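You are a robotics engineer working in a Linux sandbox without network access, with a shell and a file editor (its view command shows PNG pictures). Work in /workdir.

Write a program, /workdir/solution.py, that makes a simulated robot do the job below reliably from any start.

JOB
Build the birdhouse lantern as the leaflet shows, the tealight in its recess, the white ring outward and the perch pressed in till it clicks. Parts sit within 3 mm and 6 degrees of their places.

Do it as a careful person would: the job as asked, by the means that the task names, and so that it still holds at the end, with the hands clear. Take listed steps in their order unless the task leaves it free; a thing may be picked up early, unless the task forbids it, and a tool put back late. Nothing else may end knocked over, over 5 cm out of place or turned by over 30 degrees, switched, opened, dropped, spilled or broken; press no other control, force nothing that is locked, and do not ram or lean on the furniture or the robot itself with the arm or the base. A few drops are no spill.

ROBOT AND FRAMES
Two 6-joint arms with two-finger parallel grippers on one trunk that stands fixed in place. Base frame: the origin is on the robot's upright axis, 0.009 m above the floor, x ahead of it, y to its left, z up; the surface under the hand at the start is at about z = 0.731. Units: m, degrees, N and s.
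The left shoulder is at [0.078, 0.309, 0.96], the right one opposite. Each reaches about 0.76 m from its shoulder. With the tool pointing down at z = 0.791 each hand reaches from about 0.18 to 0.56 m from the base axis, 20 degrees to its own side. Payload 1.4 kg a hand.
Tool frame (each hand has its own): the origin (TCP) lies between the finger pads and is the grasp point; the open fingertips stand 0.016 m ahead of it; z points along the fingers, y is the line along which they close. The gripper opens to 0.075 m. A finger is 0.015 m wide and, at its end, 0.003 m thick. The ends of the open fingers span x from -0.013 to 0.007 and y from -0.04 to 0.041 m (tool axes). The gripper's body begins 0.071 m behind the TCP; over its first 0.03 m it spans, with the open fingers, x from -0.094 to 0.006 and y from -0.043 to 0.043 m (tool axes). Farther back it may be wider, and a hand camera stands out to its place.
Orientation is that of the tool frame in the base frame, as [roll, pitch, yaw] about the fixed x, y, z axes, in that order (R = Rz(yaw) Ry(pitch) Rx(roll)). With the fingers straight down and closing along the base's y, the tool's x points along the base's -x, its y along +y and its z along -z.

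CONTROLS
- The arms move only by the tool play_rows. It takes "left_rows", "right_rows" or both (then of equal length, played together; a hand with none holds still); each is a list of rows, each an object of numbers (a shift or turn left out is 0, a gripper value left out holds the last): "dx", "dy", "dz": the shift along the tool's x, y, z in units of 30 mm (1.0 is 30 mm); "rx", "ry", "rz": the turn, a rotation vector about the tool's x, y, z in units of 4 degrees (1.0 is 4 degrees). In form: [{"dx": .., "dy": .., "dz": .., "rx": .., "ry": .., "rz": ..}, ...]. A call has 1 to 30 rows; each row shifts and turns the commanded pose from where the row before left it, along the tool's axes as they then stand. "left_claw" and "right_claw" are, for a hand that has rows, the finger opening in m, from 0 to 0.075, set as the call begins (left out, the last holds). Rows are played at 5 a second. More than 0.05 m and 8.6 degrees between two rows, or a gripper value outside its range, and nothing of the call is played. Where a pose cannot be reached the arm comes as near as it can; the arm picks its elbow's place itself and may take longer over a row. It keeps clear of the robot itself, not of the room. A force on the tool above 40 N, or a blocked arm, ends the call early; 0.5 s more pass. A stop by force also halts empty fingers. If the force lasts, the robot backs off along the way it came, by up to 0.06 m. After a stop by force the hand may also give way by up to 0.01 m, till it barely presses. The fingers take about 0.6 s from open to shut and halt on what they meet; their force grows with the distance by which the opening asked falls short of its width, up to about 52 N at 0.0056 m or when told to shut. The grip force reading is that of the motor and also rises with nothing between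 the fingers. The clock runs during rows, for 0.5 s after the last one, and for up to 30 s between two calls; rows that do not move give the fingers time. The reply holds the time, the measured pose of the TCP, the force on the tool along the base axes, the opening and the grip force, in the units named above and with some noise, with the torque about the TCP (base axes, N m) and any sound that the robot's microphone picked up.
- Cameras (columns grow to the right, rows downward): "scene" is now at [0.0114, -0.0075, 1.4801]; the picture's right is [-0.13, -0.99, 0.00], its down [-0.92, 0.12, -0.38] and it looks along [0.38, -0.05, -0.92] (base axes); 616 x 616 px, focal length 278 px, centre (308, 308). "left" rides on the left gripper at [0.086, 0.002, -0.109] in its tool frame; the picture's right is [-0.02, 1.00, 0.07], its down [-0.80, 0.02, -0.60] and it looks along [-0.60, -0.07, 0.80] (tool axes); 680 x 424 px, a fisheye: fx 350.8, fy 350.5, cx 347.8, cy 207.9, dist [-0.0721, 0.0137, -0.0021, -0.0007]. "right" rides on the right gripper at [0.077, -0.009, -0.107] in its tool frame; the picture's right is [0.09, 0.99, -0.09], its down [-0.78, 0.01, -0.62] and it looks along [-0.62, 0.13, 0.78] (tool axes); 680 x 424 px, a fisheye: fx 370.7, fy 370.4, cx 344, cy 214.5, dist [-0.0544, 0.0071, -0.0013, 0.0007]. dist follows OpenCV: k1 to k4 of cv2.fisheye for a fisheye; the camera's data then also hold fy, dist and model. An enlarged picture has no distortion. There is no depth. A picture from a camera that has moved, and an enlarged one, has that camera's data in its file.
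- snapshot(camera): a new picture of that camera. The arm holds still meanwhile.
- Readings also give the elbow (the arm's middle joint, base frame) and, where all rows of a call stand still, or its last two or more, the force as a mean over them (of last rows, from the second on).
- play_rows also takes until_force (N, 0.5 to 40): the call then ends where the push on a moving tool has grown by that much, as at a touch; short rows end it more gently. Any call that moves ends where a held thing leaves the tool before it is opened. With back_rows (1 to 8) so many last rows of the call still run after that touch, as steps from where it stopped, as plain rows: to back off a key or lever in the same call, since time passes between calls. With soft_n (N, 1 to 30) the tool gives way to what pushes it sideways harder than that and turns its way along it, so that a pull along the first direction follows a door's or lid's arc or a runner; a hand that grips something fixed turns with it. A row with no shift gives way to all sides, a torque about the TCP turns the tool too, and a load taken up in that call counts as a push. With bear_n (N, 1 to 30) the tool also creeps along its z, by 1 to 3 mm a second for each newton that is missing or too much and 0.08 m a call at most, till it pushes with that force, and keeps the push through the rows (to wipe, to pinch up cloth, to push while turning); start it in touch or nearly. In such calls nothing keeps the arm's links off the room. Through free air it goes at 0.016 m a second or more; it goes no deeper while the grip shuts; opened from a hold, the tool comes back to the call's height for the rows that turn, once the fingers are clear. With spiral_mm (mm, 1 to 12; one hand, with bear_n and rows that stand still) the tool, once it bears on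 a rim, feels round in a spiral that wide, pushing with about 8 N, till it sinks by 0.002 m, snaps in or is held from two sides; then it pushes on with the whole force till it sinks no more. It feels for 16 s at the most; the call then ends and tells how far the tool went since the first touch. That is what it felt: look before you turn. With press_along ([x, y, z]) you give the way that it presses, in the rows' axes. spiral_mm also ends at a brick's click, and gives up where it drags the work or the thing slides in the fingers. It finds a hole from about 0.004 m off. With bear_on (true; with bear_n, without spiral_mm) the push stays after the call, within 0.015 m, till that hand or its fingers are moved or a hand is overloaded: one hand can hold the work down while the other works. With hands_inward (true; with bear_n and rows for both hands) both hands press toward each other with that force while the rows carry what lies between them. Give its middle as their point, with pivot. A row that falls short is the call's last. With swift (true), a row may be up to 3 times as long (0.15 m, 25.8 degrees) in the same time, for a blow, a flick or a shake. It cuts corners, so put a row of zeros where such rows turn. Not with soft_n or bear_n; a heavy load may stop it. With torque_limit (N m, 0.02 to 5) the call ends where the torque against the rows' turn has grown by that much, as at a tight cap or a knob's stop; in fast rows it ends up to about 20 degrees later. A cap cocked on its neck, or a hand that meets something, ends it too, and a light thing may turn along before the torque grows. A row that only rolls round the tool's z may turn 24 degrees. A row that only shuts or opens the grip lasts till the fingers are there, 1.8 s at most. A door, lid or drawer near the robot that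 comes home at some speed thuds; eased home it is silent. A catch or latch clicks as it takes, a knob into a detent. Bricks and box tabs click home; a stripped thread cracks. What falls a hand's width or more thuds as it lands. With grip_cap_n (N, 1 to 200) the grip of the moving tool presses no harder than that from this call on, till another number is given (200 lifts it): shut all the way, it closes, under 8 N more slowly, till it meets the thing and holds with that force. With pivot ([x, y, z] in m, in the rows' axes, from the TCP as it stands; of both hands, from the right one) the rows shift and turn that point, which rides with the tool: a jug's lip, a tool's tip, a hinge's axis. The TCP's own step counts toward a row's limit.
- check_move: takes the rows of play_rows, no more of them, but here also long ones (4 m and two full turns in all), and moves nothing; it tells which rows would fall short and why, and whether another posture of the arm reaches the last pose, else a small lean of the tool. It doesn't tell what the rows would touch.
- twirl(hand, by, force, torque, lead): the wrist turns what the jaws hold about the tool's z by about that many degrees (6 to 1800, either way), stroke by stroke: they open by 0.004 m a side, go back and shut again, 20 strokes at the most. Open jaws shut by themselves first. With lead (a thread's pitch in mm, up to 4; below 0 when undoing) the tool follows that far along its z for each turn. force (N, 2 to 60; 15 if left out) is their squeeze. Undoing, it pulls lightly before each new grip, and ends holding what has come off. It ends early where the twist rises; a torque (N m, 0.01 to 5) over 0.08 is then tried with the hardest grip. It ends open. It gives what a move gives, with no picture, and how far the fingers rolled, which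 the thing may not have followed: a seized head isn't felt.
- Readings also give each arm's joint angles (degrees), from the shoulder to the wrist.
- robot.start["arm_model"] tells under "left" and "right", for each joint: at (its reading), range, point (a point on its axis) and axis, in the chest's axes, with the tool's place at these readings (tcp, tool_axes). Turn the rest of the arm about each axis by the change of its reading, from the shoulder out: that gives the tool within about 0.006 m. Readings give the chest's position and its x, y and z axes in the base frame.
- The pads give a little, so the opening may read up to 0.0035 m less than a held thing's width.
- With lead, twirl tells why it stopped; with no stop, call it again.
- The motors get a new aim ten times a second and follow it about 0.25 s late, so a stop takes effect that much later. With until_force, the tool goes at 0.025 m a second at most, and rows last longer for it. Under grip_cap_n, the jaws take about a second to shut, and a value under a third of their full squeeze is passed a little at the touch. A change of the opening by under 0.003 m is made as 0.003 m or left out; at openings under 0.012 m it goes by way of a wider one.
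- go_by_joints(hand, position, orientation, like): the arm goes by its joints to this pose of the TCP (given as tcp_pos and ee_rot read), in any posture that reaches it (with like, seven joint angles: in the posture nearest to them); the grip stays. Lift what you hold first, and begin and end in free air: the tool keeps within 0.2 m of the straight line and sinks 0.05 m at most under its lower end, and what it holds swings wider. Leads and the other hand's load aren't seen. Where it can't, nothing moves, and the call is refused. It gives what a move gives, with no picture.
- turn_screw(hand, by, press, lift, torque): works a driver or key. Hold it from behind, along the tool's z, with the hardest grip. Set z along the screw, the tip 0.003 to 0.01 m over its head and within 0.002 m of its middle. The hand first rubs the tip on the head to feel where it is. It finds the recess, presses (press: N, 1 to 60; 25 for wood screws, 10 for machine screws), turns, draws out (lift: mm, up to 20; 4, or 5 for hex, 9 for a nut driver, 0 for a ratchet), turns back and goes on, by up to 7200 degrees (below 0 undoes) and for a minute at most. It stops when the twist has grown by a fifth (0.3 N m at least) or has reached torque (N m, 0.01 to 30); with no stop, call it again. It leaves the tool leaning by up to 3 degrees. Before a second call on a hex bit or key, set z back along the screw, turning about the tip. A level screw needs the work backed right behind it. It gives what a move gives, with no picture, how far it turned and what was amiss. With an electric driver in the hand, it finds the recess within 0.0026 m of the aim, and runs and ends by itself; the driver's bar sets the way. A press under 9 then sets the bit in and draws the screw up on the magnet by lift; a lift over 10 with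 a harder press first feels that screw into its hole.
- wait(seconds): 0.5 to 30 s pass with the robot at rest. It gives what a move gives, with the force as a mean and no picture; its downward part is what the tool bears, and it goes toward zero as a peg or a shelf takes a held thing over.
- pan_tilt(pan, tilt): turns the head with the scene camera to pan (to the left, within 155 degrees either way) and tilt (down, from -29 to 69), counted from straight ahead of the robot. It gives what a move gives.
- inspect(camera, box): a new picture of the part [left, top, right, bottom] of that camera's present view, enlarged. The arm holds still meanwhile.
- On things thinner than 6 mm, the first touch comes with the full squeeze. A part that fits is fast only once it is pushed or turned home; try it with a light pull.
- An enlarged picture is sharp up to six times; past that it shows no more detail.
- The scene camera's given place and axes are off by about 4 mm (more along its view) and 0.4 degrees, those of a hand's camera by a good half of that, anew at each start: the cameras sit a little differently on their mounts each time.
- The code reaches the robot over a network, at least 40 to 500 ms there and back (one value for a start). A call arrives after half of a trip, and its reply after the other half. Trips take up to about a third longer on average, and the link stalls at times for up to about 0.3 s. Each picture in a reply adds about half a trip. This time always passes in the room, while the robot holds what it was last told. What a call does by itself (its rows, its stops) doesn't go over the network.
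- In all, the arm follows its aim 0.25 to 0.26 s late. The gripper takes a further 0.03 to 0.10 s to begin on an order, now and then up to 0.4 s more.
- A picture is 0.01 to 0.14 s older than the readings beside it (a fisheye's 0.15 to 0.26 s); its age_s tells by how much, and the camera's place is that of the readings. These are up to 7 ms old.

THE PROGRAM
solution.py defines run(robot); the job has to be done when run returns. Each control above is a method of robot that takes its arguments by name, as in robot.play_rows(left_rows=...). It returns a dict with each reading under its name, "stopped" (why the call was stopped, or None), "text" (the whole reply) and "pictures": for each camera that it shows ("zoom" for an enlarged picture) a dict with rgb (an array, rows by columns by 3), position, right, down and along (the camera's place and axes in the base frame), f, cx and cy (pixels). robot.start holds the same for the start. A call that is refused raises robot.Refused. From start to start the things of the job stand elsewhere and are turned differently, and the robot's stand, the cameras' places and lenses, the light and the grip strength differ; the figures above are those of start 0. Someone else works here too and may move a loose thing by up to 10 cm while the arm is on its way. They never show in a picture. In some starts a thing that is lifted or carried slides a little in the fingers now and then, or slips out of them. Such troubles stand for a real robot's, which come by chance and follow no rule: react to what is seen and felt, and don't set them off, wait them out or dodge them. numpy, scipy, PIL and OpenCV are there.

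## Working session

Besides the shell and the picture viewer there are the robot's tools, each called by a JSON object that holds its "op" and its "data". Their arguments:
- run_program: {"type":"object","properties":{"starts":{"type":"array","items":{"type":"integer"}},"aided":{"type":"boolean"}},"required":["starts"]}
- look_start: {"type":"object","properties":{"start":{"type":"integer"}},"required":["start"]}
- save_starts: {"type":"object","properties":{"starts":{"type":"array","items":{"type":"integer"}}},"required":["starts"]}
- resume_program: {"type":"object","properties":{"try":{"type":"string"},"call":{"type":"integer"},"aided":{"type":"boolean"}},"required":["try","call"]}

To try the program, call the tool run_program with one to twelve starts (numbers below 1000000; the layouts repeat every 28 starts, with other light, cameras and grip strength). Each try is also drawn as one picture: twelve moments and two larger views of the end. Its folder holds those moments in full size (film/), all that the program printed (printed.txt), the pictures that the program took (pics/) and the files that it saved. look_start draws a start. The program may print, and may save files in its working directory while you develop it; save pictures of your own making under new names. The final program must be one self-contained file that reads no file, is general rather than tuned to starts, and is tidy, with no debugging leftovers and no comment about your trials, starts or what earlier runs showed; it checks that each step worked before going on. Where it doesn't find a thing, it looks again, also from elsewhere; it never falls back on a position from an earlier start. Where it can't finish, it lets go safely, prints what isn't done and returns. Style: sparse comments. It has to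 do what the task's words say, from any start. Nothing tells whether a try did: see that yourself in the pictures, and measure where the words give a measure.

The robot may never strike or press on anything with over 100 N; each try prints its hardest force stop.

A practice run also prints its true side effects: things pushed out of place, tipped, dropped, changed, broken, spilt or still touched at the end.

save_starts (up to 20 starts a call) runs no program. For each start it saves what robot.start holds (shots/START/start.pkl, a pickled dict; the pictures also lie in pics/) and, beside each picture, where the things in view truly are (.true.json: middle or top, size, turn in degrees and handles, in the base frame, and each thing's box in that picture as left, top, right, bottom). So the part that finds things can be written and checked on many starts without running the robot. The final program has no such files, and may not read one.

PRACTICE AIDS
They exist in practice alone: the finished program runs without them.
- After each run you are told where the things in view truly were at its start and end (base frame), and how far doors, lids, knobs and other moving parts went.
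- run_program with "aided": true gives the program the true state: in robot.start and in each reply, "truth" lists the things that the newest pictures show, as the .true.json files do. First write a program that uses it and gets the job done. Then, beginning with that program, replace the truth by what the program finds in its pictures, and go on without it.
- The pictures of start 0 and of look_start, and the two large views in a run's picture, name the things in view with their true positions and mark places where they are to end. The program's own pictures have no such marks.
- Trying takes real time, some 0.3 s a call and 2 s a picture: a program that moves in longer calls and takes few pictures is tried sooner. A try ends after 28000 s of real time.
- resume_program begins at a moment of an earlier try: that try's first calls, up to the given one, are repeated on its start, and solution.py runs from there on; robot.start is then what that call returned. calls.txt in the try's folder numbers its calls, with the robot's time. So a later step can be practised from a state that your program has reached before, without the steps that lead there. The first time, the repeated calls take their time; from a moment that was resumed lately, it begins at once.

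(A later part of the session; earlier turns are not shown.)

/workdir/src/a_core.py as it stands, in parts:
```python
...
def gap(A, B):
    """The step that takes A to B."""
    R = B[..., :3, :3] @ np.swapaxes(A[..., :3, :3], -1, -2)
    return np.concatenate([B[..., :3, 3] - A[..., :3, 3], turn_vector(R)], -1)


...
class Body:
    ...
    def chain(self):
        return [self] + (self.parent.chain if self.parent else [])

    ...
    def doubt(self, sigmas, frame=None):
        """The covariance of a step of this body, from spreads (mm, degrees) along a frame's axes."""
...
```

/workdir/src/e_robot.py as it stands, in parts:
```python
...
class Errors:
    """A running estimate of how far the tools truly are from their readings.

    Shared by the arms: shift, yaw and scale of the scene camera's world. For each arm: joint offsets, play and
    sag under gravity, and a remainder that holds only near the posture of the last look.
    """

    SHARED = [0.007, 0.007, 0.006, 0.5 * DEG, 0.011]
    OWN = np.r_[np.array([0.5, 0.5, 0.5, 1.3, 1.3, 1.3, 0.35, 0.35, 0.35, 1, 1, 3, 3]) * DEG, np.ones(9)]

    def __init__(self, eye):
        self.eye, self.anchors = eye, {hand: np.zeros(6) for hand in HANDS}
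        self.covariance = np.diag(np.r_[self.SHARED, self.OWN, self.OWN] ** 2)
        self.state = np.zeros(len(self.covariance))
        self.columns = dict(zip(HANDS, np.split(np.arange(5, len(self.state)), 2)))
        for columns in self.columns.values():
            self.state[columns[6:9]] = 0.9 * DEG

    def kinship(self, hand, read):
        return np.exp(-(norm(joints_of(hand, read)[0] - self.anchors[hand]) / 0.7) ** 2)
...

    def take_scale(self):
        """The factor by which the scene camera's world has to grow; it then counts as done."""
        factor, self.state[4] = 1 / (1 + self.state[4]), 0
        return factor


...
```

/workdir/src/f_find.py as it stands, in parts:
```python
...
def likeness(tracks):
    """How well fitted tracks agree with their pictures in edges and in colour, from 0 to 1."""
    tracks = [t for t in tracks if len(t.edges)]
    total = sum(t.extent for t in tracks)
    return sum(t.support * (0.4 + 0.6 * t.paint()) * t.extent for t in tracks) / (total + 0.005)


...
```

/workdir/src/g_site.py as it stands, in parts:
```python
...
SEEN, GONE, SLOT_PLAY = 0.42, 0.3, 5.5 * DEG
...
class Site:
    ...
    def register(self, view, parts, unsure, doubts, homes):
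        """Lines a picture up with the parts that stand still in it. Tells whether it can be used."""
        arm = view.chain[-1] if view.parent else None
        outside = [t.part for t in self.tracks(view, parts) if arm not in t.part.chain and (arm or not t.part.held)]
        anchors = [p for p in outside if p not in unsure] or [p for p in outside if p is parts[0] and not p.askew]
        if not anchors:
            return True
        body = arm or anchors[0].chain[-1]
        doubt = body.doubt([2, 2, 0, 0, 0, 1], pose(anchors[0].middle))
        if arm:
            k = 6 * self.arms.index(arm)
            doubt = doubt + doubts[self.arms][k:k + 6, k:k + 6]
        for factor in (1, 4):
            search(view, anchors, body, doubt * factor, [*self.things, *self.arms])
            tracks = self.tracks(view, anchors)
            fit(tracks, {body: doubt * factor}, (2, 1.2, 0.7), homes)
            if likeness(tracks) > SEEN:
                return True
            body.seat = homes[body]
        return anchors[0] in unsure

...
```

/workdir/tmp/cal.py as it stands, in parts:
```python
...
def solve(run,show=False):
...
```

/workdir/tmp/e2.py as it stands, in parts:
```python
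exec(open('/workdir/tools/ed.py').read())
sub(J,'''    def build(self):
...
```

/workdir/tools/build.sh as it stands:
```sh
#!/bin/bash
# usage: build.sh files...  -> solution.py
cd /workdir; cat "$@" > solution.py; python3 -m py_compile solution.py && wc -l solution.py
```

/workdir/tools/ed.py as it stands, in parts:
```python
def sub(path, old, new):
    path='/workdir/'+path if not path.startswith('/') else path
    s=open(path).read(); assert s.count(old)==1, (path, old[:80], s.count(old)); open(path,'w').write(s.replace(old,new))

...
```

```bash
cd /workdir && sed -n 340,660p src/i_job.py
```

```text
    def watch(self, arm, seat, touching=False):
        """Looks at the house and the held part. Gives how far the part's tips are from their places.

        The perch is mostly hidden at its hole, so it counts as firm in the hand.
        """
        part, firm = arm.load, seat.kind == "perch"
        seen = self.site.look([*self.house(), part], self.site.arms, not touching, [] if firm else [part], touching)
        self.aim_for(seat)
        misses = apply(part.T, tips_of(part)) - apply(seat.T, tips_of(part))
        self.site.reckon()
        if max(seen.pop(part, 0), firm) < SEEN:
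            self.miss(part, f"the {part.kind} is not to be seen in the hand")
        if max(seen.values(), default=0) < SEEN:
            raise Trouble("the house is not where it was")
        if not alike(inverse(part.seat), self.hold, 0.013):
            raise Surprise(f"the {part.kind} has slid in the hand")
        return misses

    def peck(self, arm, seat, back=None):
        """Lines the held part up with its place and sets it a little way in, again and again till it goes.

        Misses correct the aim. On a rim, large ones come from sliding off after the touch, so they hardly count.
        For a level push, the other hand stays at its place on the back of the house.
        """
        part, depth, way = arm.load, depth_of(seat), way_out(seat)
        across = 2 * np.array([np.cross(Z, way), Z]) if back else seat.T[:3, :2].T
        dip, drift = min(0.007, 0.8 * depth), np.zeros(3)
        for offset in PECKS:
            if back:
                arm.other.steer(shifted(back.T, -way * 0.0015))
            aside, tips = offset @ across - drift, apply(part.seat, tips_of(part))
            arm.steer(tool_for(part, seat, depth + 0.005), tips)
            self.watch(arm, seat)
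            arm.steer(shifted(tool_for(part, seat, depth + 0.0015), aside), tips, 0.0003, 6)
            inside = shifted(tool_for(part, seat, depth - dip), aside)
            for _ in range(2):
                if met := arm.move(inside, 0.0012, until_force=7)["stopped"]:
                    arm.ease(*unit(across))
                    arm.move(shifted(arm.T, -way * 0.002), 0.001)
                misses = self.watch(arm, seat, True)
                sunk = depth - (misses @ way).max()
                if sunk > (0.6 if back else 0.4) * dip:
                    return
                slip = np.cross(way, np.cross(misses.mean(0), way))
                drift = 0.8 * drift + slip * (0.65 if back else 0.5 * np.exp(-(norm(slip) / 0.0022) ** 2))
                if met or sunk < 0.001:
                    break
                inside = shifted(arm.T, way * (sunk - dip))
            arm.move(shifted(arm.T, way * 0.005), 0.003)
        raise Trouble(f"the {part.kind} does not go in")

    def lower(self, arm, seat, slide):
        """Takes the part down into its place in stages, easing it sideways where it binds."""
        part, depth = arm.load, depth_of(seat)
        self.make_way(arm, entry_of(seat), [tool_for(part, seat, height) for height in (0, depth + HOVER)])
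        self.travel(arm, tool_for(part, seat, depth + HOVER))
        self.watch(arm, seat)
        self.peck(arm, seat)
        for height in np.arange(depth - 0.02, slide + 0.008, -0.022):
            arm.ease(seat.T[:3, 1])
            arm.move(tool_for(part, seat, height), 0.005, until_force=9)
        for _ in range(5):
            arm.move(tool_for(part, seat, slide - 0.0005), 0.003, until_force=9)
            if self.watch(arm, seat, True)[:, 2].max() < slide + 0.0025:
                return
            arm.ease(seat.T[:3, 0], seat.T[:3, 1])
        raise Trouble(f"the {part.kind} sticks")

    def centre_roof(self, arm):
        """Nothing guides the roof along its ridge, so the open hand round it or the bird slides it to the middle.

        The scene camera tells the roof's direction well, and the height at which it rests gives its distance.
        """
        (roof,), opening = self.site.all_of("roof"), arm.opening
        for _ in range(8):
            self.site.look(self.house(), [], True, [roof])
            ridge, sight = self.floor.T[:3, 1], roof.middle - self.site.head.origin
            roof.put(shifted(roof.T, sight * (roof.home[2, 3] - roof.seat[2, 3]) / sight[2]))
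            off = (roof.origin - self.floor.origin) @ ridge
            if not 0.0011 < abs(off) < 0.012:
                break
            arm.grip(0)
            arm.steer(shifted(arm.T, -off * ridge), within=0.0003)
            arm.grip(opening)

    def back_up(self, arm, seat):
        """Takes the arm's shut fingers to the gable wall, right behind the perch. Gives their place on it."""
        (wall,), way = self.site.all_of("gable wall"), way_out(seat)
        cost, T = self.planner.backing(arm, seat, [*self.site.things, arm.other])
        if not np.isfinite(cost):
            raise Trouble("the house can't be held from behind")
        back = Body(inverse(wall.T) @ T, wall)
        arm.grip(0)
        self.travel(arm, shifted(back.T, -way * HOVER))
        self.watch(arm.other, seat)
        return back

    def squeeze(self, arm, seat, back):
        """Lets both hands push harder and harder along the perch's line. Tells whether it clicked.

        The wrist gives way unseen by the readings, so the hand is steered back before the perch swivels in the fingers.
        """
        arms, ways = (arm, arm.other), np.outer((-1, 1), way_out(seat))
        swivel, give = unit(np.cross(ways[1], arm.T[:3, 1])), 0.0
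        for step in range(30):
            if step and step % 2 == 0:
                (miss,) = self.watch(arm, seat, True)
                if step > 2 and miss @ ways[1] > 0.55 * depth_of(seat):
                    break
                give += 0.7 * (miss @ swivel - np.clip(miss @ swivel, -0.0012, 0.0012))
            errors = np.array([gap(arm.T, shifted(tool_for(arm.load, seat, 0), -give * swivel)), gap(arm.other.T, back.T)])
            errors[:, :3] -= ways * (errors[:, :3] * ways).sum() / 2
            reply = arm.play(*([nudged(a.aim, 0.7 * error + lead_for(a.hand, a.read, 1.8 * way))]
                               for a, error, way in zip(arms, errors, ways)))
            if "click" in reply["text"] or "snap" in reply["text"]:
                return True
            if reply["stopped"] or (arm.force - arm.other.force) @ ways[1] > 2 * MOST_PUSH:
                break
        return False

    def press(self, arm, seat):
        """Pushes the perch home while the other hand backs the house."""
        part, depth, way = arm.load, depth_of(seat), way_out(seat)
        shown = shifted(tool_for(part, seat, depth + HOVER), Z * SHOWN)
        self.make_way(arm, (shown @ part.seat)[:3, 3], [shown])
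        self.travel(arm, shown)
        self.check_hold(arm, self.house())
        self.travel(arm, tool_for(part, seat, depth + HOVER))
        back = self.back_up(arm.other, seat)
        try:
            self.peck(arm, seat, back)
            clicked = self.squeeze(arm, seat, back)
        finally:
            arm.play(*(nudged(a.aim, np.linspace(0.1, 1, 10)[:, None] * gap(a.aim, a.read)) for a in (arm, arm.other)))
            arm.other.move(shifted(arm.other.T, -way * HOVER))
        if not clicked:
            raise Trouble("the perch did not click")

    def draw_back(self, arm, seat):
        """Takes a held part that is at its place out of it again."""
        if arm.load:
            way, step = way_out(seat), gap(arm.load.T, drawn_out(seat, depth_of(seat) + HOVER))[:3]
            if step @ way > 0 and norm(np.cross(step, way)) < 0.02:
                arm.move(shifted(arm.T, way * (step @ way)), 0.006)

    def put_in(self, arm, seat, slide):
        part = arm.load
        try:
            if part.kind == "perch":
                self.press(arm, seat)
            else:
                self.lower(arm, seat, slide)
        except Trouble:
            self.draw_back(arm, seat)
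            raise
        part.lodge(seat.parent, seat.seat, seat.seat)
        arm.grip(arm.opening + SPARE - 0.003)
        if part.kind in ("roof", "bird"):
            self.centre_roof(arm)
        arm.move(backed(arm.T, 0.035))
        for again in (False, True):
            if again:
                part.seat = seat.seat
                self.make_way(arm.other, part.middle, [])
            seen = self.site.look(self.house(), self.site.arms, again, [part])
            if part.kind == "perch" or seen.get(part, 0) > SEEN and all(map(sits_in, part.chain[:-1])):
                return
        self.miss(part, f"the {part.kind} did not stay in its place")

    # ---- searching

    def surveys(self, first):
        """The given survey, then those that the hands' cameras make from above the bench."""
        yield first
        for arm in [arm for arm in self.site.arms if not arm.load]:
            for swing in (20, -15, -50):
                with contextlib.suppress(Trouble):
                    self.travel(arm, tool_at(arm.hand, np.array([swing * SIDE[arm.hand], 22, -8, -14, 0, 0]) * DEG))
                    yield from self.site.glance(arm)
            self.park()

    def hunt(self, part, scene):
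        """Searches for a lost part, first in the scene camera's survey. Each search in a row is more thorough."""
        enough = LIKELY + 0.12 * self.hunts[part]
        self.hunts[part] += 1
        found, traces = [(FOUND, None)], Traces(self.site, scene, part.kind) if part.haunts else None
        for survey in self.surveys(scene):
            survey.traces = traces
            for batch in survey.sightings(part):
                found = best_first(found + batch)
                if found[0][0] > enough:
                    return found[0][1]
        return found[0][1]

    def review(self):
        """Backs off and finds out how things stand."""
        for arm in self.site.arms:
            if not arm.load and arm.squeezing and arm.opening > 0.001:
                arm.grip(arm.opening + 0.012)
        self.park()
        scene = self.site.recheck()
        for part in [part for part in self.site.parts if part.lost]:
            if (self.hunts[part] < 2 or part.kind == self.undone()[0]) and (match := self.hunt(part, scene)):
                part.lodge(match.parent, match.seat)
                part.askew, part.signs = match.askew, match.signs
                scene.blockers.append(part)

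    # ---- the course of the work

    def step(self, kind):
        """Does the next thing that gets a part of this kind nearer to its place."""
        for arm in self.site.arms:
            if arm.load and arm.load.kind != kind and not (arm.load.kind == "roof" and self.shelve(arm.load)):
                self.lay_aside(arm)
                raise Trouble(f"the {kind} has to go in first")
        if all(part.lost for part in self.loose(kind)):
            raise Trouble(f"the {kind} is not to be found")
        rack = next((part.parent for part in self.loose(kind) if part.parent and not part.held), None)
        burden = functools.partial(self.planner.burden, rack, kind)
        movable = {self.floor, *self.loose("roof")} if kind in WALLS else set()
        if rack and self.rearrange(rack, burden, 18 if self.drags[rack] else 8, movable):
            return
        if kind in WALLS[1:] and not self.front:
            if self.rearrange(self.floor, lambda limit: min(self.rehearse(front, limit) for front in (1, -1)), 24):
                return
            self.front = min((1, -1), key=self.rehearse)
        plan = self.next_plan(kind)
        if self.bring_nearer(plan):
            return
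        if plan.cost > 24 and self.rearrange(self.floor, lambda _: min(self.next_plan(kind).cost, STUCK_COST), 24):
            return
        if not np.isfinite(plan.cost) or plan.part.held and self.hunts[plan.part] > 2:
            if plan.part.held:
                self.lay_aside(plan.part.parent)
            elif not plan.part.parent:
                plan.part.lose()
            raise Trouble(f"there is no way to take the {kind} to its place")
        self.carry_out(plan)

    def carry_out(self, plan):
        try:
            arm = self.fetch(plan)
            if self.floor in plan.seat.chain:
                self.put_in(arm, plan.seat, plan.slide)
                self.planner.flops.clear()
            else:
                self.set_down(arm, plan.seat)
        except Trouble as trouble:
            if not isinstance(trouble, Surprise):
                self.planner.flops.append(self.hold)
            raise

    def undone(self):
        return [kind for kind in self.order if not self.floor or self.loose(kind)]

    def prepare(self):
        """The two high walls are one step. One that is hard to reach goes first, while the other can still move the rack."""
        self.park()
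        self.site.find_kit()
        self.floor = self.site.parts[0]
        self.order[3:5] = sorted(ORDER[3:5], key=lambda kind: -max(self.planner.strain(*self.site.all_of(kind)), 16))
        for arm in self.site.arms:
            self.site.calibrate(arm)

    def build(self):
        setbacks, sure = collections.Counter(), not any(part.lost for part in self.site.parts)
        for _ in range(MOST_STEPS):
            if sure and not self.undone():
                return
            try:
                if sure:
                    self.step(self.undone()[0])
                    sure = bool(self.undone())
                else:
                    self.review()
                    sure = True
            except self.mishaps as mishap:
                print("Setback:", mishap)
                setbacks[str(mishap)] += 1
                if setbacks[str(mishap)] > MOST_REPEATS:
                    raise
                sure = isinstance(mishap, Surprise)
        raise Trouble("the work does not come to an end")

    def tidy(self):
        """Puts back the racks that had to be emptied away from their places."""
        for rack in [thing for thing in self.drags if thing.kind.endswith("rack")]:
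            while self.planner.astray(rack):
                if self.drags[rack] > MOST_DRAGS + 2 or not self.put_back(rack):
                    raise Trouble(f"the {rack.kind} can't be put back")
                self.build()

    def stand_down(self):
        """Empties the hands and takes them clear of the bench."""
        for arm in self.site.arms:
            with contextlib.suppress(*self.mishaps):
                if arm.load:
                    self.lay_aside(arm)
                elif arm.squeezing:
                    arm.grip(arm.opening + 0.012)
        with contextlib.suppress(*self.mishaps):
            self.park()


def run(robot):
    job = Job(robot)
    try:
        job.prepare()
        job.build()
        job.tidy()
    except job.mishaps as mishap:
        print("Giving up:", mishap)
    finally:
        job.stand_down()
    print("Not in place: " + ", ".join(job.undone()) if job.undone() else "The lantern is built.")
```

```bash
cd /workdir && cat exp/hook.py; ls runs | tail -16; cat runs/073_start536/printed.txt; echo ---; cat runs/073_start516/printed.txt; free -m
```

```text
# ================================================================ dev hooks
import pickle, time, traceback, copyreg
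np.set_printoptions(precision=4, suppress=True, linewidth=200)
def mm(g): return '[%.1f %.1f %.1f | %.1f %.1f %.1f]'%(*(g[:3]*1000),*(g[3:6]/DEG))
def yaw_of(T): return np.arctan2(T[1, 0], T[0, 0])
def _ride(self, parent): T, self.parent = self.T, parent; self.put(T)
Body.ride=_ride
def freeze(o,memo):
    if isinstance(o,(Body,Errors,Site,Job,Planner,Clutter,Survey)):
        if id(o) in memo: return memo[id(o)][0]
        d={'__c':type(o).__name__}; memo[id(o)]=(d,o)
        for k,v in o.__dict__.items():
            if k in('robot','colours','shape','mishaps','traces','map') or k=='tiles' or k=='first_survey' and not memo.get('full'): continue
            d[k]=cv2.imencode('.jpg',v,[1,96,cv2.IMWRITE_JPEG_SAMPLING_FACTOR,cv2.IMWRITE_JPEG_SAMPLING_FACTOR_444] if o.dist is None and (o.f[0]>340 or o.size[0]!=616) else [1,10])[1] if k=='rgb' else freeze(v,memo)
        return d
    if isinstance(o,(list,tuple)): return type(o)(freeze(v,memo) for v in o)
    if isinstance(o,dict): return {'__d':freeze(list(o.items()),memo)}
    return o
def thaw(d,memo,robot=None):
    if isinstance(d,dict) and '__c' in d:
        if id(d) in memo: return memo[id(d)]
        o=memo[id(d)]=object.__new__(globals()[d['__c']])
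        for k,v in d.items():
            if k!='__c': setattr(o,k,thaw(v,memo,robot))
        if isinstance(o,View): View.__init__(o,cv2.imdecode(o.rgb,1),o.seat,o.f,o.centre,o.dist,o.parent)
        if isinstance(o,Part): o.__dict__={**Part(o.kind,o.seat).__dict__,**o.__dict__}
        if isinstance(o,(Arm,Site)): o.robot=robot
        if isinstance(o,Planner): o.__dict__.setdefault('goals',[]); o.snags=collections.Counter()
        if isinstance(o,Clutter): o.parent=None
        if isinstance(o,Site): o.__dict__.setdefault('clutter',[])
        if isinstance(o,Job): o.mishaps=(Trouble,); o.__dict__.setdefault('order',list(ORDER)); o.drags=collections.Counter(o.drags if isinstance(o.drags,dict) else {}); o.hunts=collections.Counter()
        return o
    if isinstance(d,(list,tuple)): return type(d)(thaw(v,memo,robot) for v in d)
    if isinstance(d,dict): return dict(thaw(d['__d'],memo,robot))
    return d
LOG={'n':0,'calls':0,'t0':time.time(),'job':None}
def wrap_method(cls,name,before=None,after=None):
    old=getattr(cls,name)
    def new(self,*a,**k):
        c=before(self,*a,**k) if before else None
        r=old(self,*a,**k)
        if after: after(self,r,c,*a,**k)
        return r
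    setattr(cls,name,new)
def short(p): return p.kind[:3]+('R' if 'rack' in p.kind else '')+('*' if isinstance(p.parent,Arm) else '')
def hooks():
    import builtins; f=open('log.txt','w'); globals()['print']=lambda *a,**k: builtins.print(*a,**{**k,'file':f,'flush':True})
    def sb(s,*a,**k):
        LOG['n']+=1; pickle.dump(freeze((LOG['job'],a),{}),open('look%03d.pkl'%LOG['n'],'wb')); return [x.T for x in s.arms],{p:p.seat for p in s.parts}
    def sa(s,r,c,views,parts,unsure,*a):
        print(' L%d c%d'%(LOG['n'],LOG['calls']),''.join(v.chain[-1].hand[0] if v.parent else 's' for v in views),' '.join('%s%.0f'%(short(p),q*100) for p,q in r.items()),
              *[x.hand[0]+mm(gap(T,x.T)) for x,T in zip(s.arms,c[0]) if norm(gap(T,x.T)[:3])>.0015],*[short(p)+mm(gap(c[1][p],p.seat)) for p in parts if p in c[1] and (p in unsure or norm(gap(c[1][p],p.seat)[:3])>.0012)])
    wrap_method(Site,'study',sb,sa)
    wrap_method(Site,'register',None,lambda s,r,c,v,*a:r or print('  view dropped',v.chain[-1].hand if v.parent else 'scene'))
    def pa(s,p,c,*a):
        G=p.grasps.T[p.holds]; pit=lambda T:round(np.degrees(np.arctan2(-T[2,0],-T[2,2])))
        print('PLAN c%d t%.0f cpu%.0f'%(LOG['calls'],time.time()-LOG['t0'],time.process_time()),p.part.kind,'%.1f'%p.cost,p.arm.hand,(p.grasps.contacts[p.holds]*1000).round().tolist(),'pitch',pit(p.part.T@G[0]),pit(p.seat.T@G[-1]),'skew','%d/%d'%tuple(np.round(p.skew/DEG)),'slide',p.slide,(p.seat.seat[:2,3]*1000).round(),'' if p.seat.parent else 'RELAY')
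    for name in ('step','review','press'): wrap_method(Job,name,lambda s,*a:pickle.dump(freeze((s,a),{'full':1}),open('job%03d.pkl'%LOG['calls'],'wb')))
    wrap_method(Job,'fetch',lambda s,p:pa(s,p,0))
    wrap_method(Job,'drag',lambda s,arm,root,T,shift,f:(print('DRAG c%d'%LOG['calls'],root.kind,arm.hand,(shift*1000).round()[:2],'%dN'%f),root.T)[1],lambda s,r,c,arm,root,*a:print('dragged',mm(gap(c,root.T))))
    def ha(s,m,c,part,scene): print('HUNT c%d'%LOG['calls'],part.kind,*LOG.pop('sight',[]),*((m.parent and m.parent.kind,(m.middle*1000).round(),'lean %.0f'%(lean_of(m.T)/DEG),'askew'*m.askew) if m else ['NONE']),'%.0fs'%(time.process_time()-c))
    wrap_method(Job,'hunt',lambda *a:time.process_time(),ha)
    def sightings(s,part,old=Survey.sightings):
        LOG.setdefault('sight',[]).append('/')
        for b in old(s,part): LOG['sight'].append('%.0f'%(100*max([q for q,_ in b],default=0))); yield b
    Survey.sightings=sightings
    wrap_method(Job,'centre_roof',None,lambda s,*a:print('ROOF off %.1f'%((s.site.all_of('roof')[0].origin-s.floor.origin)@s.floor.T[:3,1]*1000)))
    wrap_method(Job,'lay_aside',lambda s,a:print('ASIDE c%d'%LOG['calls'],a.load.kind))
    xy=lambda g:'(%.0f %.0f %.0f)'%(*g[:2]*1000,g[5]/DEG)
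    wrap_method(Job,'shove',lambda s,p:(print('SHOVE c%d'%LOG['calls'],p.seat.kind,p.part.kind[:3],p.arm.hand[0],'%.1f'%p.cost,xy(gap(s.site.first_places[p.part.chain[-1]].T,p.seat.T))),p.part.chain[-1])[1],lambda s,_,r,p:print('shoved',xy(gap(s.site.first_places[r].T,r.T))))
    def wa(s,r,c,arm,seat,*a,**k):
        part=arm.load; way=way_out(seat); F=np.column_stack([np.cross(Z, way), Z, way]) if part.kind == "perch" else seat.T[:3, :3]
        miss=r
        print('   miss',*(((miss-way*depth_of(seat))@F)*1000).round(1).tolist(),(gap(seat.T, part.T)[3:]@F/DEG).round(1).tolist(),(arm.force@F).round().astype(int).tolist())
    wrap_method(Job,'watch',None,wa)
    wrap_method(Arm,'grip',None,lambda s,r,c,o,*a:o==0 and print('  grip c%d %.1f mm %.1f N'%(LOG['calls'],s.opening*1000,r[s.hand+'_grasp_force'])))
    wrap_method(Job,'__init__',lambda s,*a:LOG.update(job=s))
class Spy:
    def __init__(self,robot): self.r=robot; self.start=robot.start; self.Refused=robot.Refused
    def __getattr__(self,n):
        def call(**k):
            r=getattr(self.r,n)(**k); LOG['calls']+=1
            if n=='play_rows': LOG.setdefault('trace',{})[LOG['calls']]={**{k:v for k,v in r.items() if k not in('pictures','text')},**{a.hand+'_aim':a.aim for a in LOG['job'].site.arms}}
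            odd=[l for l in r['text'].split('\n') if not l.startswith(('time','left_','right_','chest','head','left joints','right joints','stops so far')) and l.strip()] if n=='play_rows' else []
            if r['stopped'] or odd: print('  !c%d'%LOG['calls'],' '.join(odd).replace('approached as far as the arm can','')[:260])
            return r
        return call
def resumed(robot,path):
    o=thaw(pickle.load(open('/workdir/runs/'+path,'rb')),{},Spy(robot)); job=o[0] if isinstance(o,tuple) else o; LOG['job']=job
    for a in job.site.arms: a.note(robot.start)
    return job
def dump_end(job): pickle.dump(LOG.get('trace'),open('trace.pkl','wb')); pickle.dump(freeze(job,{'full':1}),open('end.pkl','wb')); print('END calls',LOG['calls'],'scale %.3f level %.4f'%(job.site.scale,job.site.level))
def oops():
    import sys; e=sys.exc_info()[1]; print('TROUBLE',e) if isinstance(e,Trouble) else print(traceback.format_exc()[-500:])
def run(robot):
    hooks(); job=Job(Spy(robot)); job.mishaps=(Trouble,); globals().update(MOST_STEPS=45,MOST_REPEATS=2)
    try: job.prepare(); job.build(); job.tidy()
    except Exception: oops()
    try: job.stand_down()
    except Exception: oops()
    print('UNDONE',job.undone()); dump_end(job)
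071_start432
071_start446
072_start446
072_start454
072_start459
072_start463
072_start466
072_start470
072_start474
073_start516
073_start517
073_start531
073_start532
073_start533
073_start534
073_start536
Setback: the tealight has shifted
Setback: the tealight is not to be seen in the hand
Setback: the tealight is not to be seen in the hand
Setback: the tealight does not sit in the hand as planned
Setback: there is no way to take the tealight to its place
Setback: there is no way to take the tealight to its place
Setback: the fingers missed the tealight
Setback: there is no way to take the tealight to its place
Setback: there is no way to take the tealight to its place
Setback: there is no way to take the tealight to its place
Setback: the fingers missed the tealight
Setback: there is no way to take the tealight to its place
---
Setback: the low wall sticks
Setback: the low wall is not to be seen in the hand
Setback: the low wall is not to be seen in the hand
Setback: the low wall is not to be seen in the hand
Setback: there is no way to take the low wall to its place
Setback: the gable wall has shifted
               total        used        free      shared  buff/cache   available
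Mem:            3983         369        3469          13         398        3614
Swap:              0           0           0
```

```bash
cd /workdir && cat src/d_fit.py && sed -n 1,60p src/f_find.py && cat tmp/inno.py
```

```text
# ---------------------------------------------------------------- fitting shapes to pictures

# hue, its range (degrees), and the least and most saturation
COLOURS = {"red": (2, 16, 0.52, 1), "yellow": (44, 14, 0.62, 1), "green": (94, 28, 0.4, 1), "teal": (158, 32, 0.3, 1),
           "blue": (223, 21, 0.27, 1), "brown": (24, 16, 0.28, 0.66), "white": (0, 180, 0, 0.48)}


def paint_map(rgb, colour):
    hue, reach, pale, full = COLOURS[colour]
    h, s, v = np.moveaxis(cv2.cvtColor(rgb.astype(np.float32) / 255, cv2.COLOR_RGB2HSV), -1, 0)
    if colour == "white":
        return np.clip((full - s) / 0.42, 0, 1) * np.clip((v - 0.35) / 0.55, 0, 1)
    misses = [(abs(wrap(h - hue, 360)) - reach) / 10, (pale - s) / 0.12, (s - full) / 0.12, (0.15 - v) / 0.1]
    return np.clip(1 - functools.reduce(np.maximum, misses), 0, 1)


def sample(image, uv):
    flat = uv.reshape(len(uv), -1, 2).astype(np.float32)
    values = cv2.remap(image, flat, None, cv2.INTER_LINEAR, borderMode=cv2.BORDER_REPLICATE)
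    return values.reshape(uv.shape[:-1] + image.shape[2:])


class Track:
    """The edges of one part that one picture should show."""

    def __init__(self, view, part, blockers=(), most=None):
        self.view, self.part = view, part
        edges = part.shape.edges
        sight = unit(part.local(view.origin) - edges[:, 0])
        along, a, b = np.einsum("ni,nki->kn", sight, unit(edges[:, 1:]))
        sharp = (edges[:, 2] * edges[:, 3]).sum(1) < 0.8
        k = np.flatnonzero(np.where(sharp, np.maximum(a, b) > 0.05, a * b < 0) & (abs(along) < 0.98))
        k = k[view.sees(part.place(edges[k, 0]), 2)]
        if most and len(k):
            run = np.cumsum(norm(edges[k, 1]))
            k = k[np.unique(np.searchsorted(run, np.arange(most) * 0.618 % 1 * run[-1]))]
        for other in blockers:
            k = k[~other.hides(part.place(edges[k, 0]), view.origin)]
        self.edges, self.outline, self.colours = edges[k], (a * b < 0)[k], part.shape.colours[k]
        self.density = view.density(part.middle)
        self.support, self.extent = 0.0, (2 * norm(edges[k, 1]) * np.sqrt(1 - along[k] ** 2)).sum()

    def image_edges(self):
        """Pixels of the edge pieces, their half lengths, and normals that point off the part."""
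        middle, half, a, b = self.edges.transpose(1, 0, 2)
        uv, end, outside = self.view.project(self.part.place([middle, middle + half, middle + 1e-4 * (a + b)]))
        normal = unit(end - uv)[:, ::-1] * (1, -1)
        return uv, end - uv, normal * np.where((normal * (outside - uv)).sum(1) < 0, -1, 1)[:, None]

    def search(self, spread):
        """Looks across each edge piece for changes of colour, about spread (m) to either side."""
        self.spread = max(spread * self.density, 0.8)
        self.uv, half, self.normal = self.image_edges()
        step = max(0.5, self.spread / 6)
        count = int(3 * self.spread / step) + 4
        steps = np.arange(-count, count + 1) * step
        probes = (self.uv[:, None, None] + steps[:, None, None] * self.normal[:, None, None]
                  + np.linspace(-0.7, 0.7, 5)[:, None] * half[:, None, None])
        profile = sample(self.view.colours, probes).mean(2)
        slope = norm(profile[:, 2:] - profile[:, :-2])
        before, here, after = slope[:, :-2], slope[:, 1:-1], slope[:, 2:]
        peak = (here >= before) & (here > after)
        self.offsets = steps[2:-2] + step / 2 * (after - before) / np.maximum(2 * here - before - after, 1e-6) * peak
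        self.strength = peak * here ** 2 / (here ** 2 + 2.5 ** 2) * np.sqrt(np.minimum(here, 30) / 30)
        self.length = np.minimum(norm(half) / self.density / 0.0025, 1)

    def misses(self):
        """How far each piece is from its likeliest edge, and the weight of that."""
        moved = self.view.project(self.part.place(self.edges[:, 0])) - self.uv
        misses = self.offsets - (moved * self.normal).sum(1)[:, None]
        odds = self.strength * np.exp(-0.5 * (misses / self.spread) ** 2)
        self.hits = np.minimum(odds.max(1) / 0.3, 1)
        self.support = np.average(self.hits, weights=self.length)
        share = odds.max(1) / (odds.sum(1) + 0.08)
        weights = share * self.length / (self.spread ** 2 + (4e-4 * self.density) ** 2)
        return misses[np.arange(len(misses)), odds.argmax(1)], weights

    def flow(self, body):
        """How the pieces move in the picture for a step of the body."""
        sign = (body in self.part.chain) - (body in self.view.chain)
        if not sign:
            return np.zeros((len(self.edges), 2, 6))
        points = self.part.place(self.edges[:, 0])
        moved = self.view.project(points + 1e-5 * np.eye(3)[:, None]) - self.view.project(points)
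        pull = sign * moved.transpose(1, 2, 0) / 1e-5
        return np.concatenate([pull, np.cross((points - body.origin)[:, None], pull)], -1)

    def rates(self, body):
        return np.einsum("ni,nij->nj", self.normal, self.flow(body))

    def paint(self):
        """The share of the outline that has the part's own colour just inside it."""
        uv, _, normal = self.image_edges()
        inside = uv - normal * max(1.5, 0.0012 * self.density)
        shares = [np.maximum(paint_map(sample(self.view.rgb, inside[None, k]), colour)[0], 0.75 * (colour == "white"))
                  for colour in COLOURS if (k := self.outline & (self.colours == colour)).any()]
        return np.concatenate(shares).mean() if shares else 1.0


def fit(tracks, doubts, spreads, homes=None):
    """Moves the bodies in doubts till the tracks lie on their pictures' edges; gives their new covariance.

    A key of doubts is a body, or a tuple of bodies that share a covariance. homes holds the seats that the doubts
    are centred on, where these aren't the present ones.
    """
    bodies = [body for key in doubts for body in (key if isinstance(key, tuple) else [key])]
    homes = [Body((homes or {}).get(b, b.seat), b.parent) for b in bodies]
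    H = prior = np.linalg.inv(block_diag(*doubts.values()))
    tracks = [t for t in tracks if len(t.edges)]
    for spread in spreads if tracks else ():
        for track in tracks:
            track.search(spread / 1000)
        J = np.vstack([np.hstack([t.rates(b) for b in bodies]) for t in tracks])
        for _ in range(4):
            miss, weights = np.hstack([t.misses() for t in tracks])
            away = gap(np.array([home.T for home in homes]), np.array([b.T for b in bodies])).ravel()
            H = prior + J.T @ (J * weights[:, None])
            for body, step in zip(bodies, np.linalg.solve(H, J.T @ (weights * miss) - prior @ away).reshape(-1, 6)):
                body.put(nudged(body.T, step))
    return np.linalg.inv(H)


def harmonics(double):
    return [part for wave in (double, double ** 2) for part in (wave.real, wave.imag)]


def edge_field(view):
    """The picture's edge directions, as complex numbers with twice their angle, and how clear they are."""
    double = sum((cv2.Sobel(plane, -1, 1, 0, scale=1 / 8) + 1j * cv2.Sobel(plane, -1, 0, 1, scale=1 / 8)) ** 2
                 for plane in cv2.split(view.colours))
    power = abs(double)
    return double / (power + 1e-6), power / (power + 3.0 ** 2) * (np.minimum(power, 400) / 400) ** 0.15


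class Chart:
    """A picture's edge directions and paints, prepared for sliding outlines over them."""

    def __init__(self, view):
        directions, clarity = edge_field(view)
        layers = itertools.chain((wave * clarity for wave in harmonics(directions)), (paint_map(view.rgb, c) for c in COLOURS))
        self.layers = np.array([np.int8(np.round(127 * cv2.GaussianBlur(layer, (0, 0), 1.2))) for layer in layers])
        self.view, self.padded, self.border, self.spots = view, self.layers, 0, {}

    def slide(self, tracks, reach):
        """How well the tracks agree with the picture at each shift of up to reach pixels."""
        if self.border < 2 * reach:
            self.border = 2 * reach + 8
            self.padded = np.pad(self.layers, ((0, 0), (self.border,) * 2, (self.border,) * 2))
        windows = sliding_window_view(self.padded, (2 * reach + 1,) * 2, (1, 2))
        terms = []
        for track in tracks:
            uv, _, normal = track.image_edges()
            for layer, weights in enumerate(harmonics((normal @ (1, 1j)) ** 2)):
                terms.append(np.c_[np.full(len(uv), layer), uv, weights / 2])
            for layer, colour in enumerate(COLOURS, 4):
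                k = track.outline & (track.colours == colour)
                for side, weight in ((-1.5, 0.6), (2.5, -0.3)) if k.any() else ():
                    terms.append(np.c_[np.full(k.sum(), layer), uv[k] + side * normal[k], np.full(k.sum(), weight)])
        terms = np.concatenate(terms)
        terms = terms[np.all((terms[:, 1:3] > -reach) & (terms[:, 1:3] < self.view.size - 1 + reach), 1)]
        layer, u, v = np.round(terms[:, :3] + np.array([0, 1, 1]) * (self.border - reach)).astype(int).T
        total = np.einsum("n,nij->ij", np.float32(terms[:, 3] / 127), windows[layer, v, u])
        return total / max(sum(len(t.edges) for t in tracks), 30)

    def patches(self, colour, width, count=400):
        """The pixels where the clearest patches of that colour and about that width are."""
        if (colour, width) not in self.spots:
            paint = self.layers[4 + list(COLOURS).index(colour)] / np.float32(127)
            scores = cv2.GaussianBlur(paint, (0, 0), 0.3 * width) - 0.9 * cv2.GaussianBlur(paint, (0, 0), 0.7 * width)
            v, u = np.nonzero((scores >= cv2.dilate(scores, np.ones((7, 7), np.uint8))) & (scores > 0.03))
            self.spots[colour, width] = np.c_[u, v][np.argsort(-scores[v, u])[:count]]
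        return self.spots[colour, width]


@functools.lru_cache(5)
def chart_of(view, factor):
    return Chart(view.shrunk(factor))


def search(view, parts, body, doubt, blockers=(), span=100):
    """Tries the poses of body that its doubt allows, with the parts about span pixels wide; gives the best score."""
    corners = np.concatenate([p.corners for p in parts])
    width = norm(np.ptp(corners, axis=0)) * 0.75 * view.density(corners.mean(0))
    factor = min(2 ** (round(2 * np.log2(span / width)) / 2), 1)
    chart, home = chart_of(view, factor), body.T
    tracks = [t for p in parts if len((t := Track(chart.view, p, blockers, 30 + 60 // len(parts))).edges)]
    if sum(len(t.edges) for t in tracks) < 6:
        return 0.0
    root = np.linalg.cholesky(doubt)
    flow = np.concatenate([t.flow(body) for t in tracks]) @ root
    shift = flow.mean(0)
    gain = shift.T @ np.linalg.inv(shift @ shift.T + 0.3 * np.eye(2))
    _, sizes, modes = np.linalg.svd((flow @ (np.eye(6) - gain @ shift)).reshape(-1, 6), full_matrices=False)
    counts = np.round(1.25 * sizes / np.sqrt(len(flow))).astype(int)
    trials = grid(*(np.arange(-n, n + 1) * 2.5 / (n + 0.5) for n in counts))
    reach = int(3 * np.linalg.norm(shift, 2)) + 2
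    offsets = grid(*[np.arange(-reach, reach + 1)] * 2)[:, ::-1] @ gain.T
    results = []
    for trial in trials[norm(trials) < 2.6] @ modes @ (np.eye(6) - gain @ shift):
        body.put(nudged(home, root @ trial))
        scores = chart.slide(tracks, reach).ravel() - 0.003 * (norm(offsets) ** 2 + trial @ trial)
        results.append((scores.max(), trial + offsets[scores.argmax()]))
    score, step = max(results, key=lambda result: result[0])
    body.put(nudged(home, root @ step))
    return score


# ---------------------------------------------------------------- finding things on the bench

# the colour by which a thing is spotted, and the width of that patch (m)
PATCHES = {"floor": ("brown", 0.12), "roof": ("red", 0.12), "bird": ("blue", 0.022), "perch": ("red", 0.015),
           "tealight": ("white", 0.034), "gable wall": ("green", 0.06), "entrance wall": ("yellow", 0.06),
           "low wall": ("teal", 0.06)}
FLAT = [(90, 0, 0), (-90, 0, 0)]
RESTS = {"tealight": [(0, 0, 0), (90, 0, 0), (137, 0, 0)], "roof": [(0, 0, 0), *FLAT, (0, 135, 0), (0, -135, 0)],
         "post": [*FLAT, (0, 0, 0), (180, 0, 0)], "bird": [(0, 0, 0), *FLAT], "perch": [(0, 0, 0)],
         **dict.fromkeys(WALLS, FLAT[:1])}
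HALF_TURN = np.diag([-1.0, -1, 1, 1])
FINE = (2, 1.2, 0.7, 0.4)
FOUND, LIKELY, SURE, CERTAIN = 0.48, 0.6, 0.7, 0.8


def overhead(views, f=700):
    """Joins pictures of the scene camera into one that looks straight down."""
    right = unit(views[0].T[:3, 0] * (1, 1, 0))
    R, size = np.column_stack([right, np.cross(-Z, right), -Z]), (int(1.8 * f), int(1.25 * f))
    centre, rgb = (size[0] / 2, size[1] + 0.12 * f), np.zeros((*size[::-1], 3), np.uint8)

    def lens(focal, middle):
        return np.array([[focal, 0, middle[0]], [0, focal, middle[1]], [0, 0, 1]])

    for view in views:
        H = lens(f, centre) @ R.T @ view.T[:3, :3] @ np.linalg.inv(lens(view.f[0], view.centre))
        cv2.warpPerspective(view.rgb, H, size, rgb, borderMode=cv2.BORDER_TRANSPARENT)
    return View(rgb, pose(views[0].origin, R), f, centre)


def likeness(tracks):
    """How well fitted tracks agree with their pictures in edges and in colour, from 0 to 1."""
    tracks = [t for t in tracks if len(t.edges)]
    total = sum(t.extent for t in tracks)
    return sum(t.support * (0.4 + 0.6 * t.paint()) * t.extent for t in tracks) / (total + 0.005)


def spread_of(part, sigmas):
    """A doubt along the part's own axes if it has a seat, and along those of the bench if it lies free."""
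    return part.doubt(sigmas, None if part.parent else pose(part.middle))


def best_first(scored):
    return sorted(scored, key=lambda entry: -entry[0])


def surest(scored, name, least=FOUND):
    if not scored or best_first(scored)[0][0] < least:
        raise Trouble(f"the {name} is not in sight")
    return best_first(scored)[0][1:]


def on_face(leaflet, across=range(-200, 201, 20), up=range(20, 301, 20)):
    return leaflet.place(grid(across, up, [0]) @ LEAFLET_FACE / 1000)


def colours_at(view, points):
    return sample(view.rgb, view.project(points)[None])[0]
exec(open('/workdir/tools/dev.py').read())
import re
rows=[]; N=0
for f in sorted(glob.glob('runs/0[5-7]*/log.txt')):
    d=f.split('/')[1]
    if d<'057': continue
    for l in open(f):
        if m:=re.match(r' L(\d+) c\d+ (\w*) (.*)',l):
            N+=1
            for h,v in re.findall(r' ([lr])\[([^|]*)\|',l):
                if h in m[2]: rows.append((norm(np.array(v.split(),float)),d,m[1],h,l.strip()[:100]))
rows.sort(reverse=True); print(N,[(t,sum(r[0]>t for r in rows)) for t in (8,10,12,15,20,25)])
old=Errors.learn
def learn(s,arms,before,after):
    g=np.concatenate([gap(a.read,a.T)-s.offset(a.hand,a.read) for a in arms]); global D
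    D=[np.sqrt(g[k]@np.linalg.solve(before[k,k]+e*np.eye(len(g[k])),g[k])) for k,e in ((slice(0,3),4e-6),(slice(6,9),4e-6),(slice(0,12),0))]; old(s,arms,before,after)
Errors.learn=learn
for r in rows[:36]:
    D=None
    try: job,a=load_look(r[1],int(r[2])); job.site.study(*a)
    except Exception as e: pass
    print('%.0f'%r[0],r[1],D and np.round(D,1),r[4])
```

```bash
cd /workdir && cat tools/ed.py && cat > tmp/e1.py <<'EOF'
exec(open('/workdir/tools/ed.py').read())
sub(S,'''        """Lines a picture up with the parts that stand still in it. Tells whether it can be used."""
''','''        """Lines a picture up with the parts that stand still in it. Tells whether it can be used.

        A loose part that is farther from its place than the arm can be wrong has been moved, so it shows nothing about the arm.
        """
''')
sub(S,'''            if likeness(tracks) > SEEN:
                return True
            body.seat = homes[body]
''','''            step = gap(homes[body], body.seat)[:3]
            moved = arm and anchors[0].chain[-1] in unsure and step @ np.linalg.solve(doubt[:3, :3], step) > 2.3 ** 2
            if likeness(tracks) > SEEN and not moved:
                return True
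            body.seat = homes[body]
''')
sub(R,'''        self.covariance = np.diag(np.r_[self.SHARED, self.OWN, self.OWN] ** 2)
        self.state = np.zeros(len(self.covariance))
''','''        self.covariance, self.state = self.PRIOR.copy(), np.zeros(len(self.PRIOR))
''')
sub(R,'''np.ones(9)]

    def __init__''','''np.ones(9)]
    PRIOR = np.diag(np.r_[SHARED, OWN, OWN] ** 2)

    def __init__''')
sub(R,'''    def take_scale(self):''','''    def distrust(self):
        self.covariance += self.PRIOR

    def take_scale(self):''')
sub(J,'''                    raise
                sure = isinstance''','''                    raise
                if setbacks[str(mishap)] == 2:
                    self.site.errors.distrust()
                sure = isinstance''')
EOF
python3 tmp/e1.py && tools/build.sh src/*.py exp/hook.py && awk 'length>130' src/*.py | head
```

```text
def sub(path, old, new):
    path='/workdir/'+path if not path.startswith('/') else path
    s=open(path).read(); assert s.count(old)==1, (path, old[:80], s.count(old)); open(path,'w').write(s.replace(old,new))

def cut(path,a,b,new):
    s=open('/workdir/'+path).read(); assert s.count(a)==1,(a,s.count(a)); i=s.index(a); j=s.index(b,i); open('/workdir/'+path,'w').write(s[:i]+new+s[j:])
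J='src/i_job.py'; P='src/h_plan.py'; S='src/g_site.py'; F='src/f_find.py'; R='src/e_robot.py'
2939 solution.py
```

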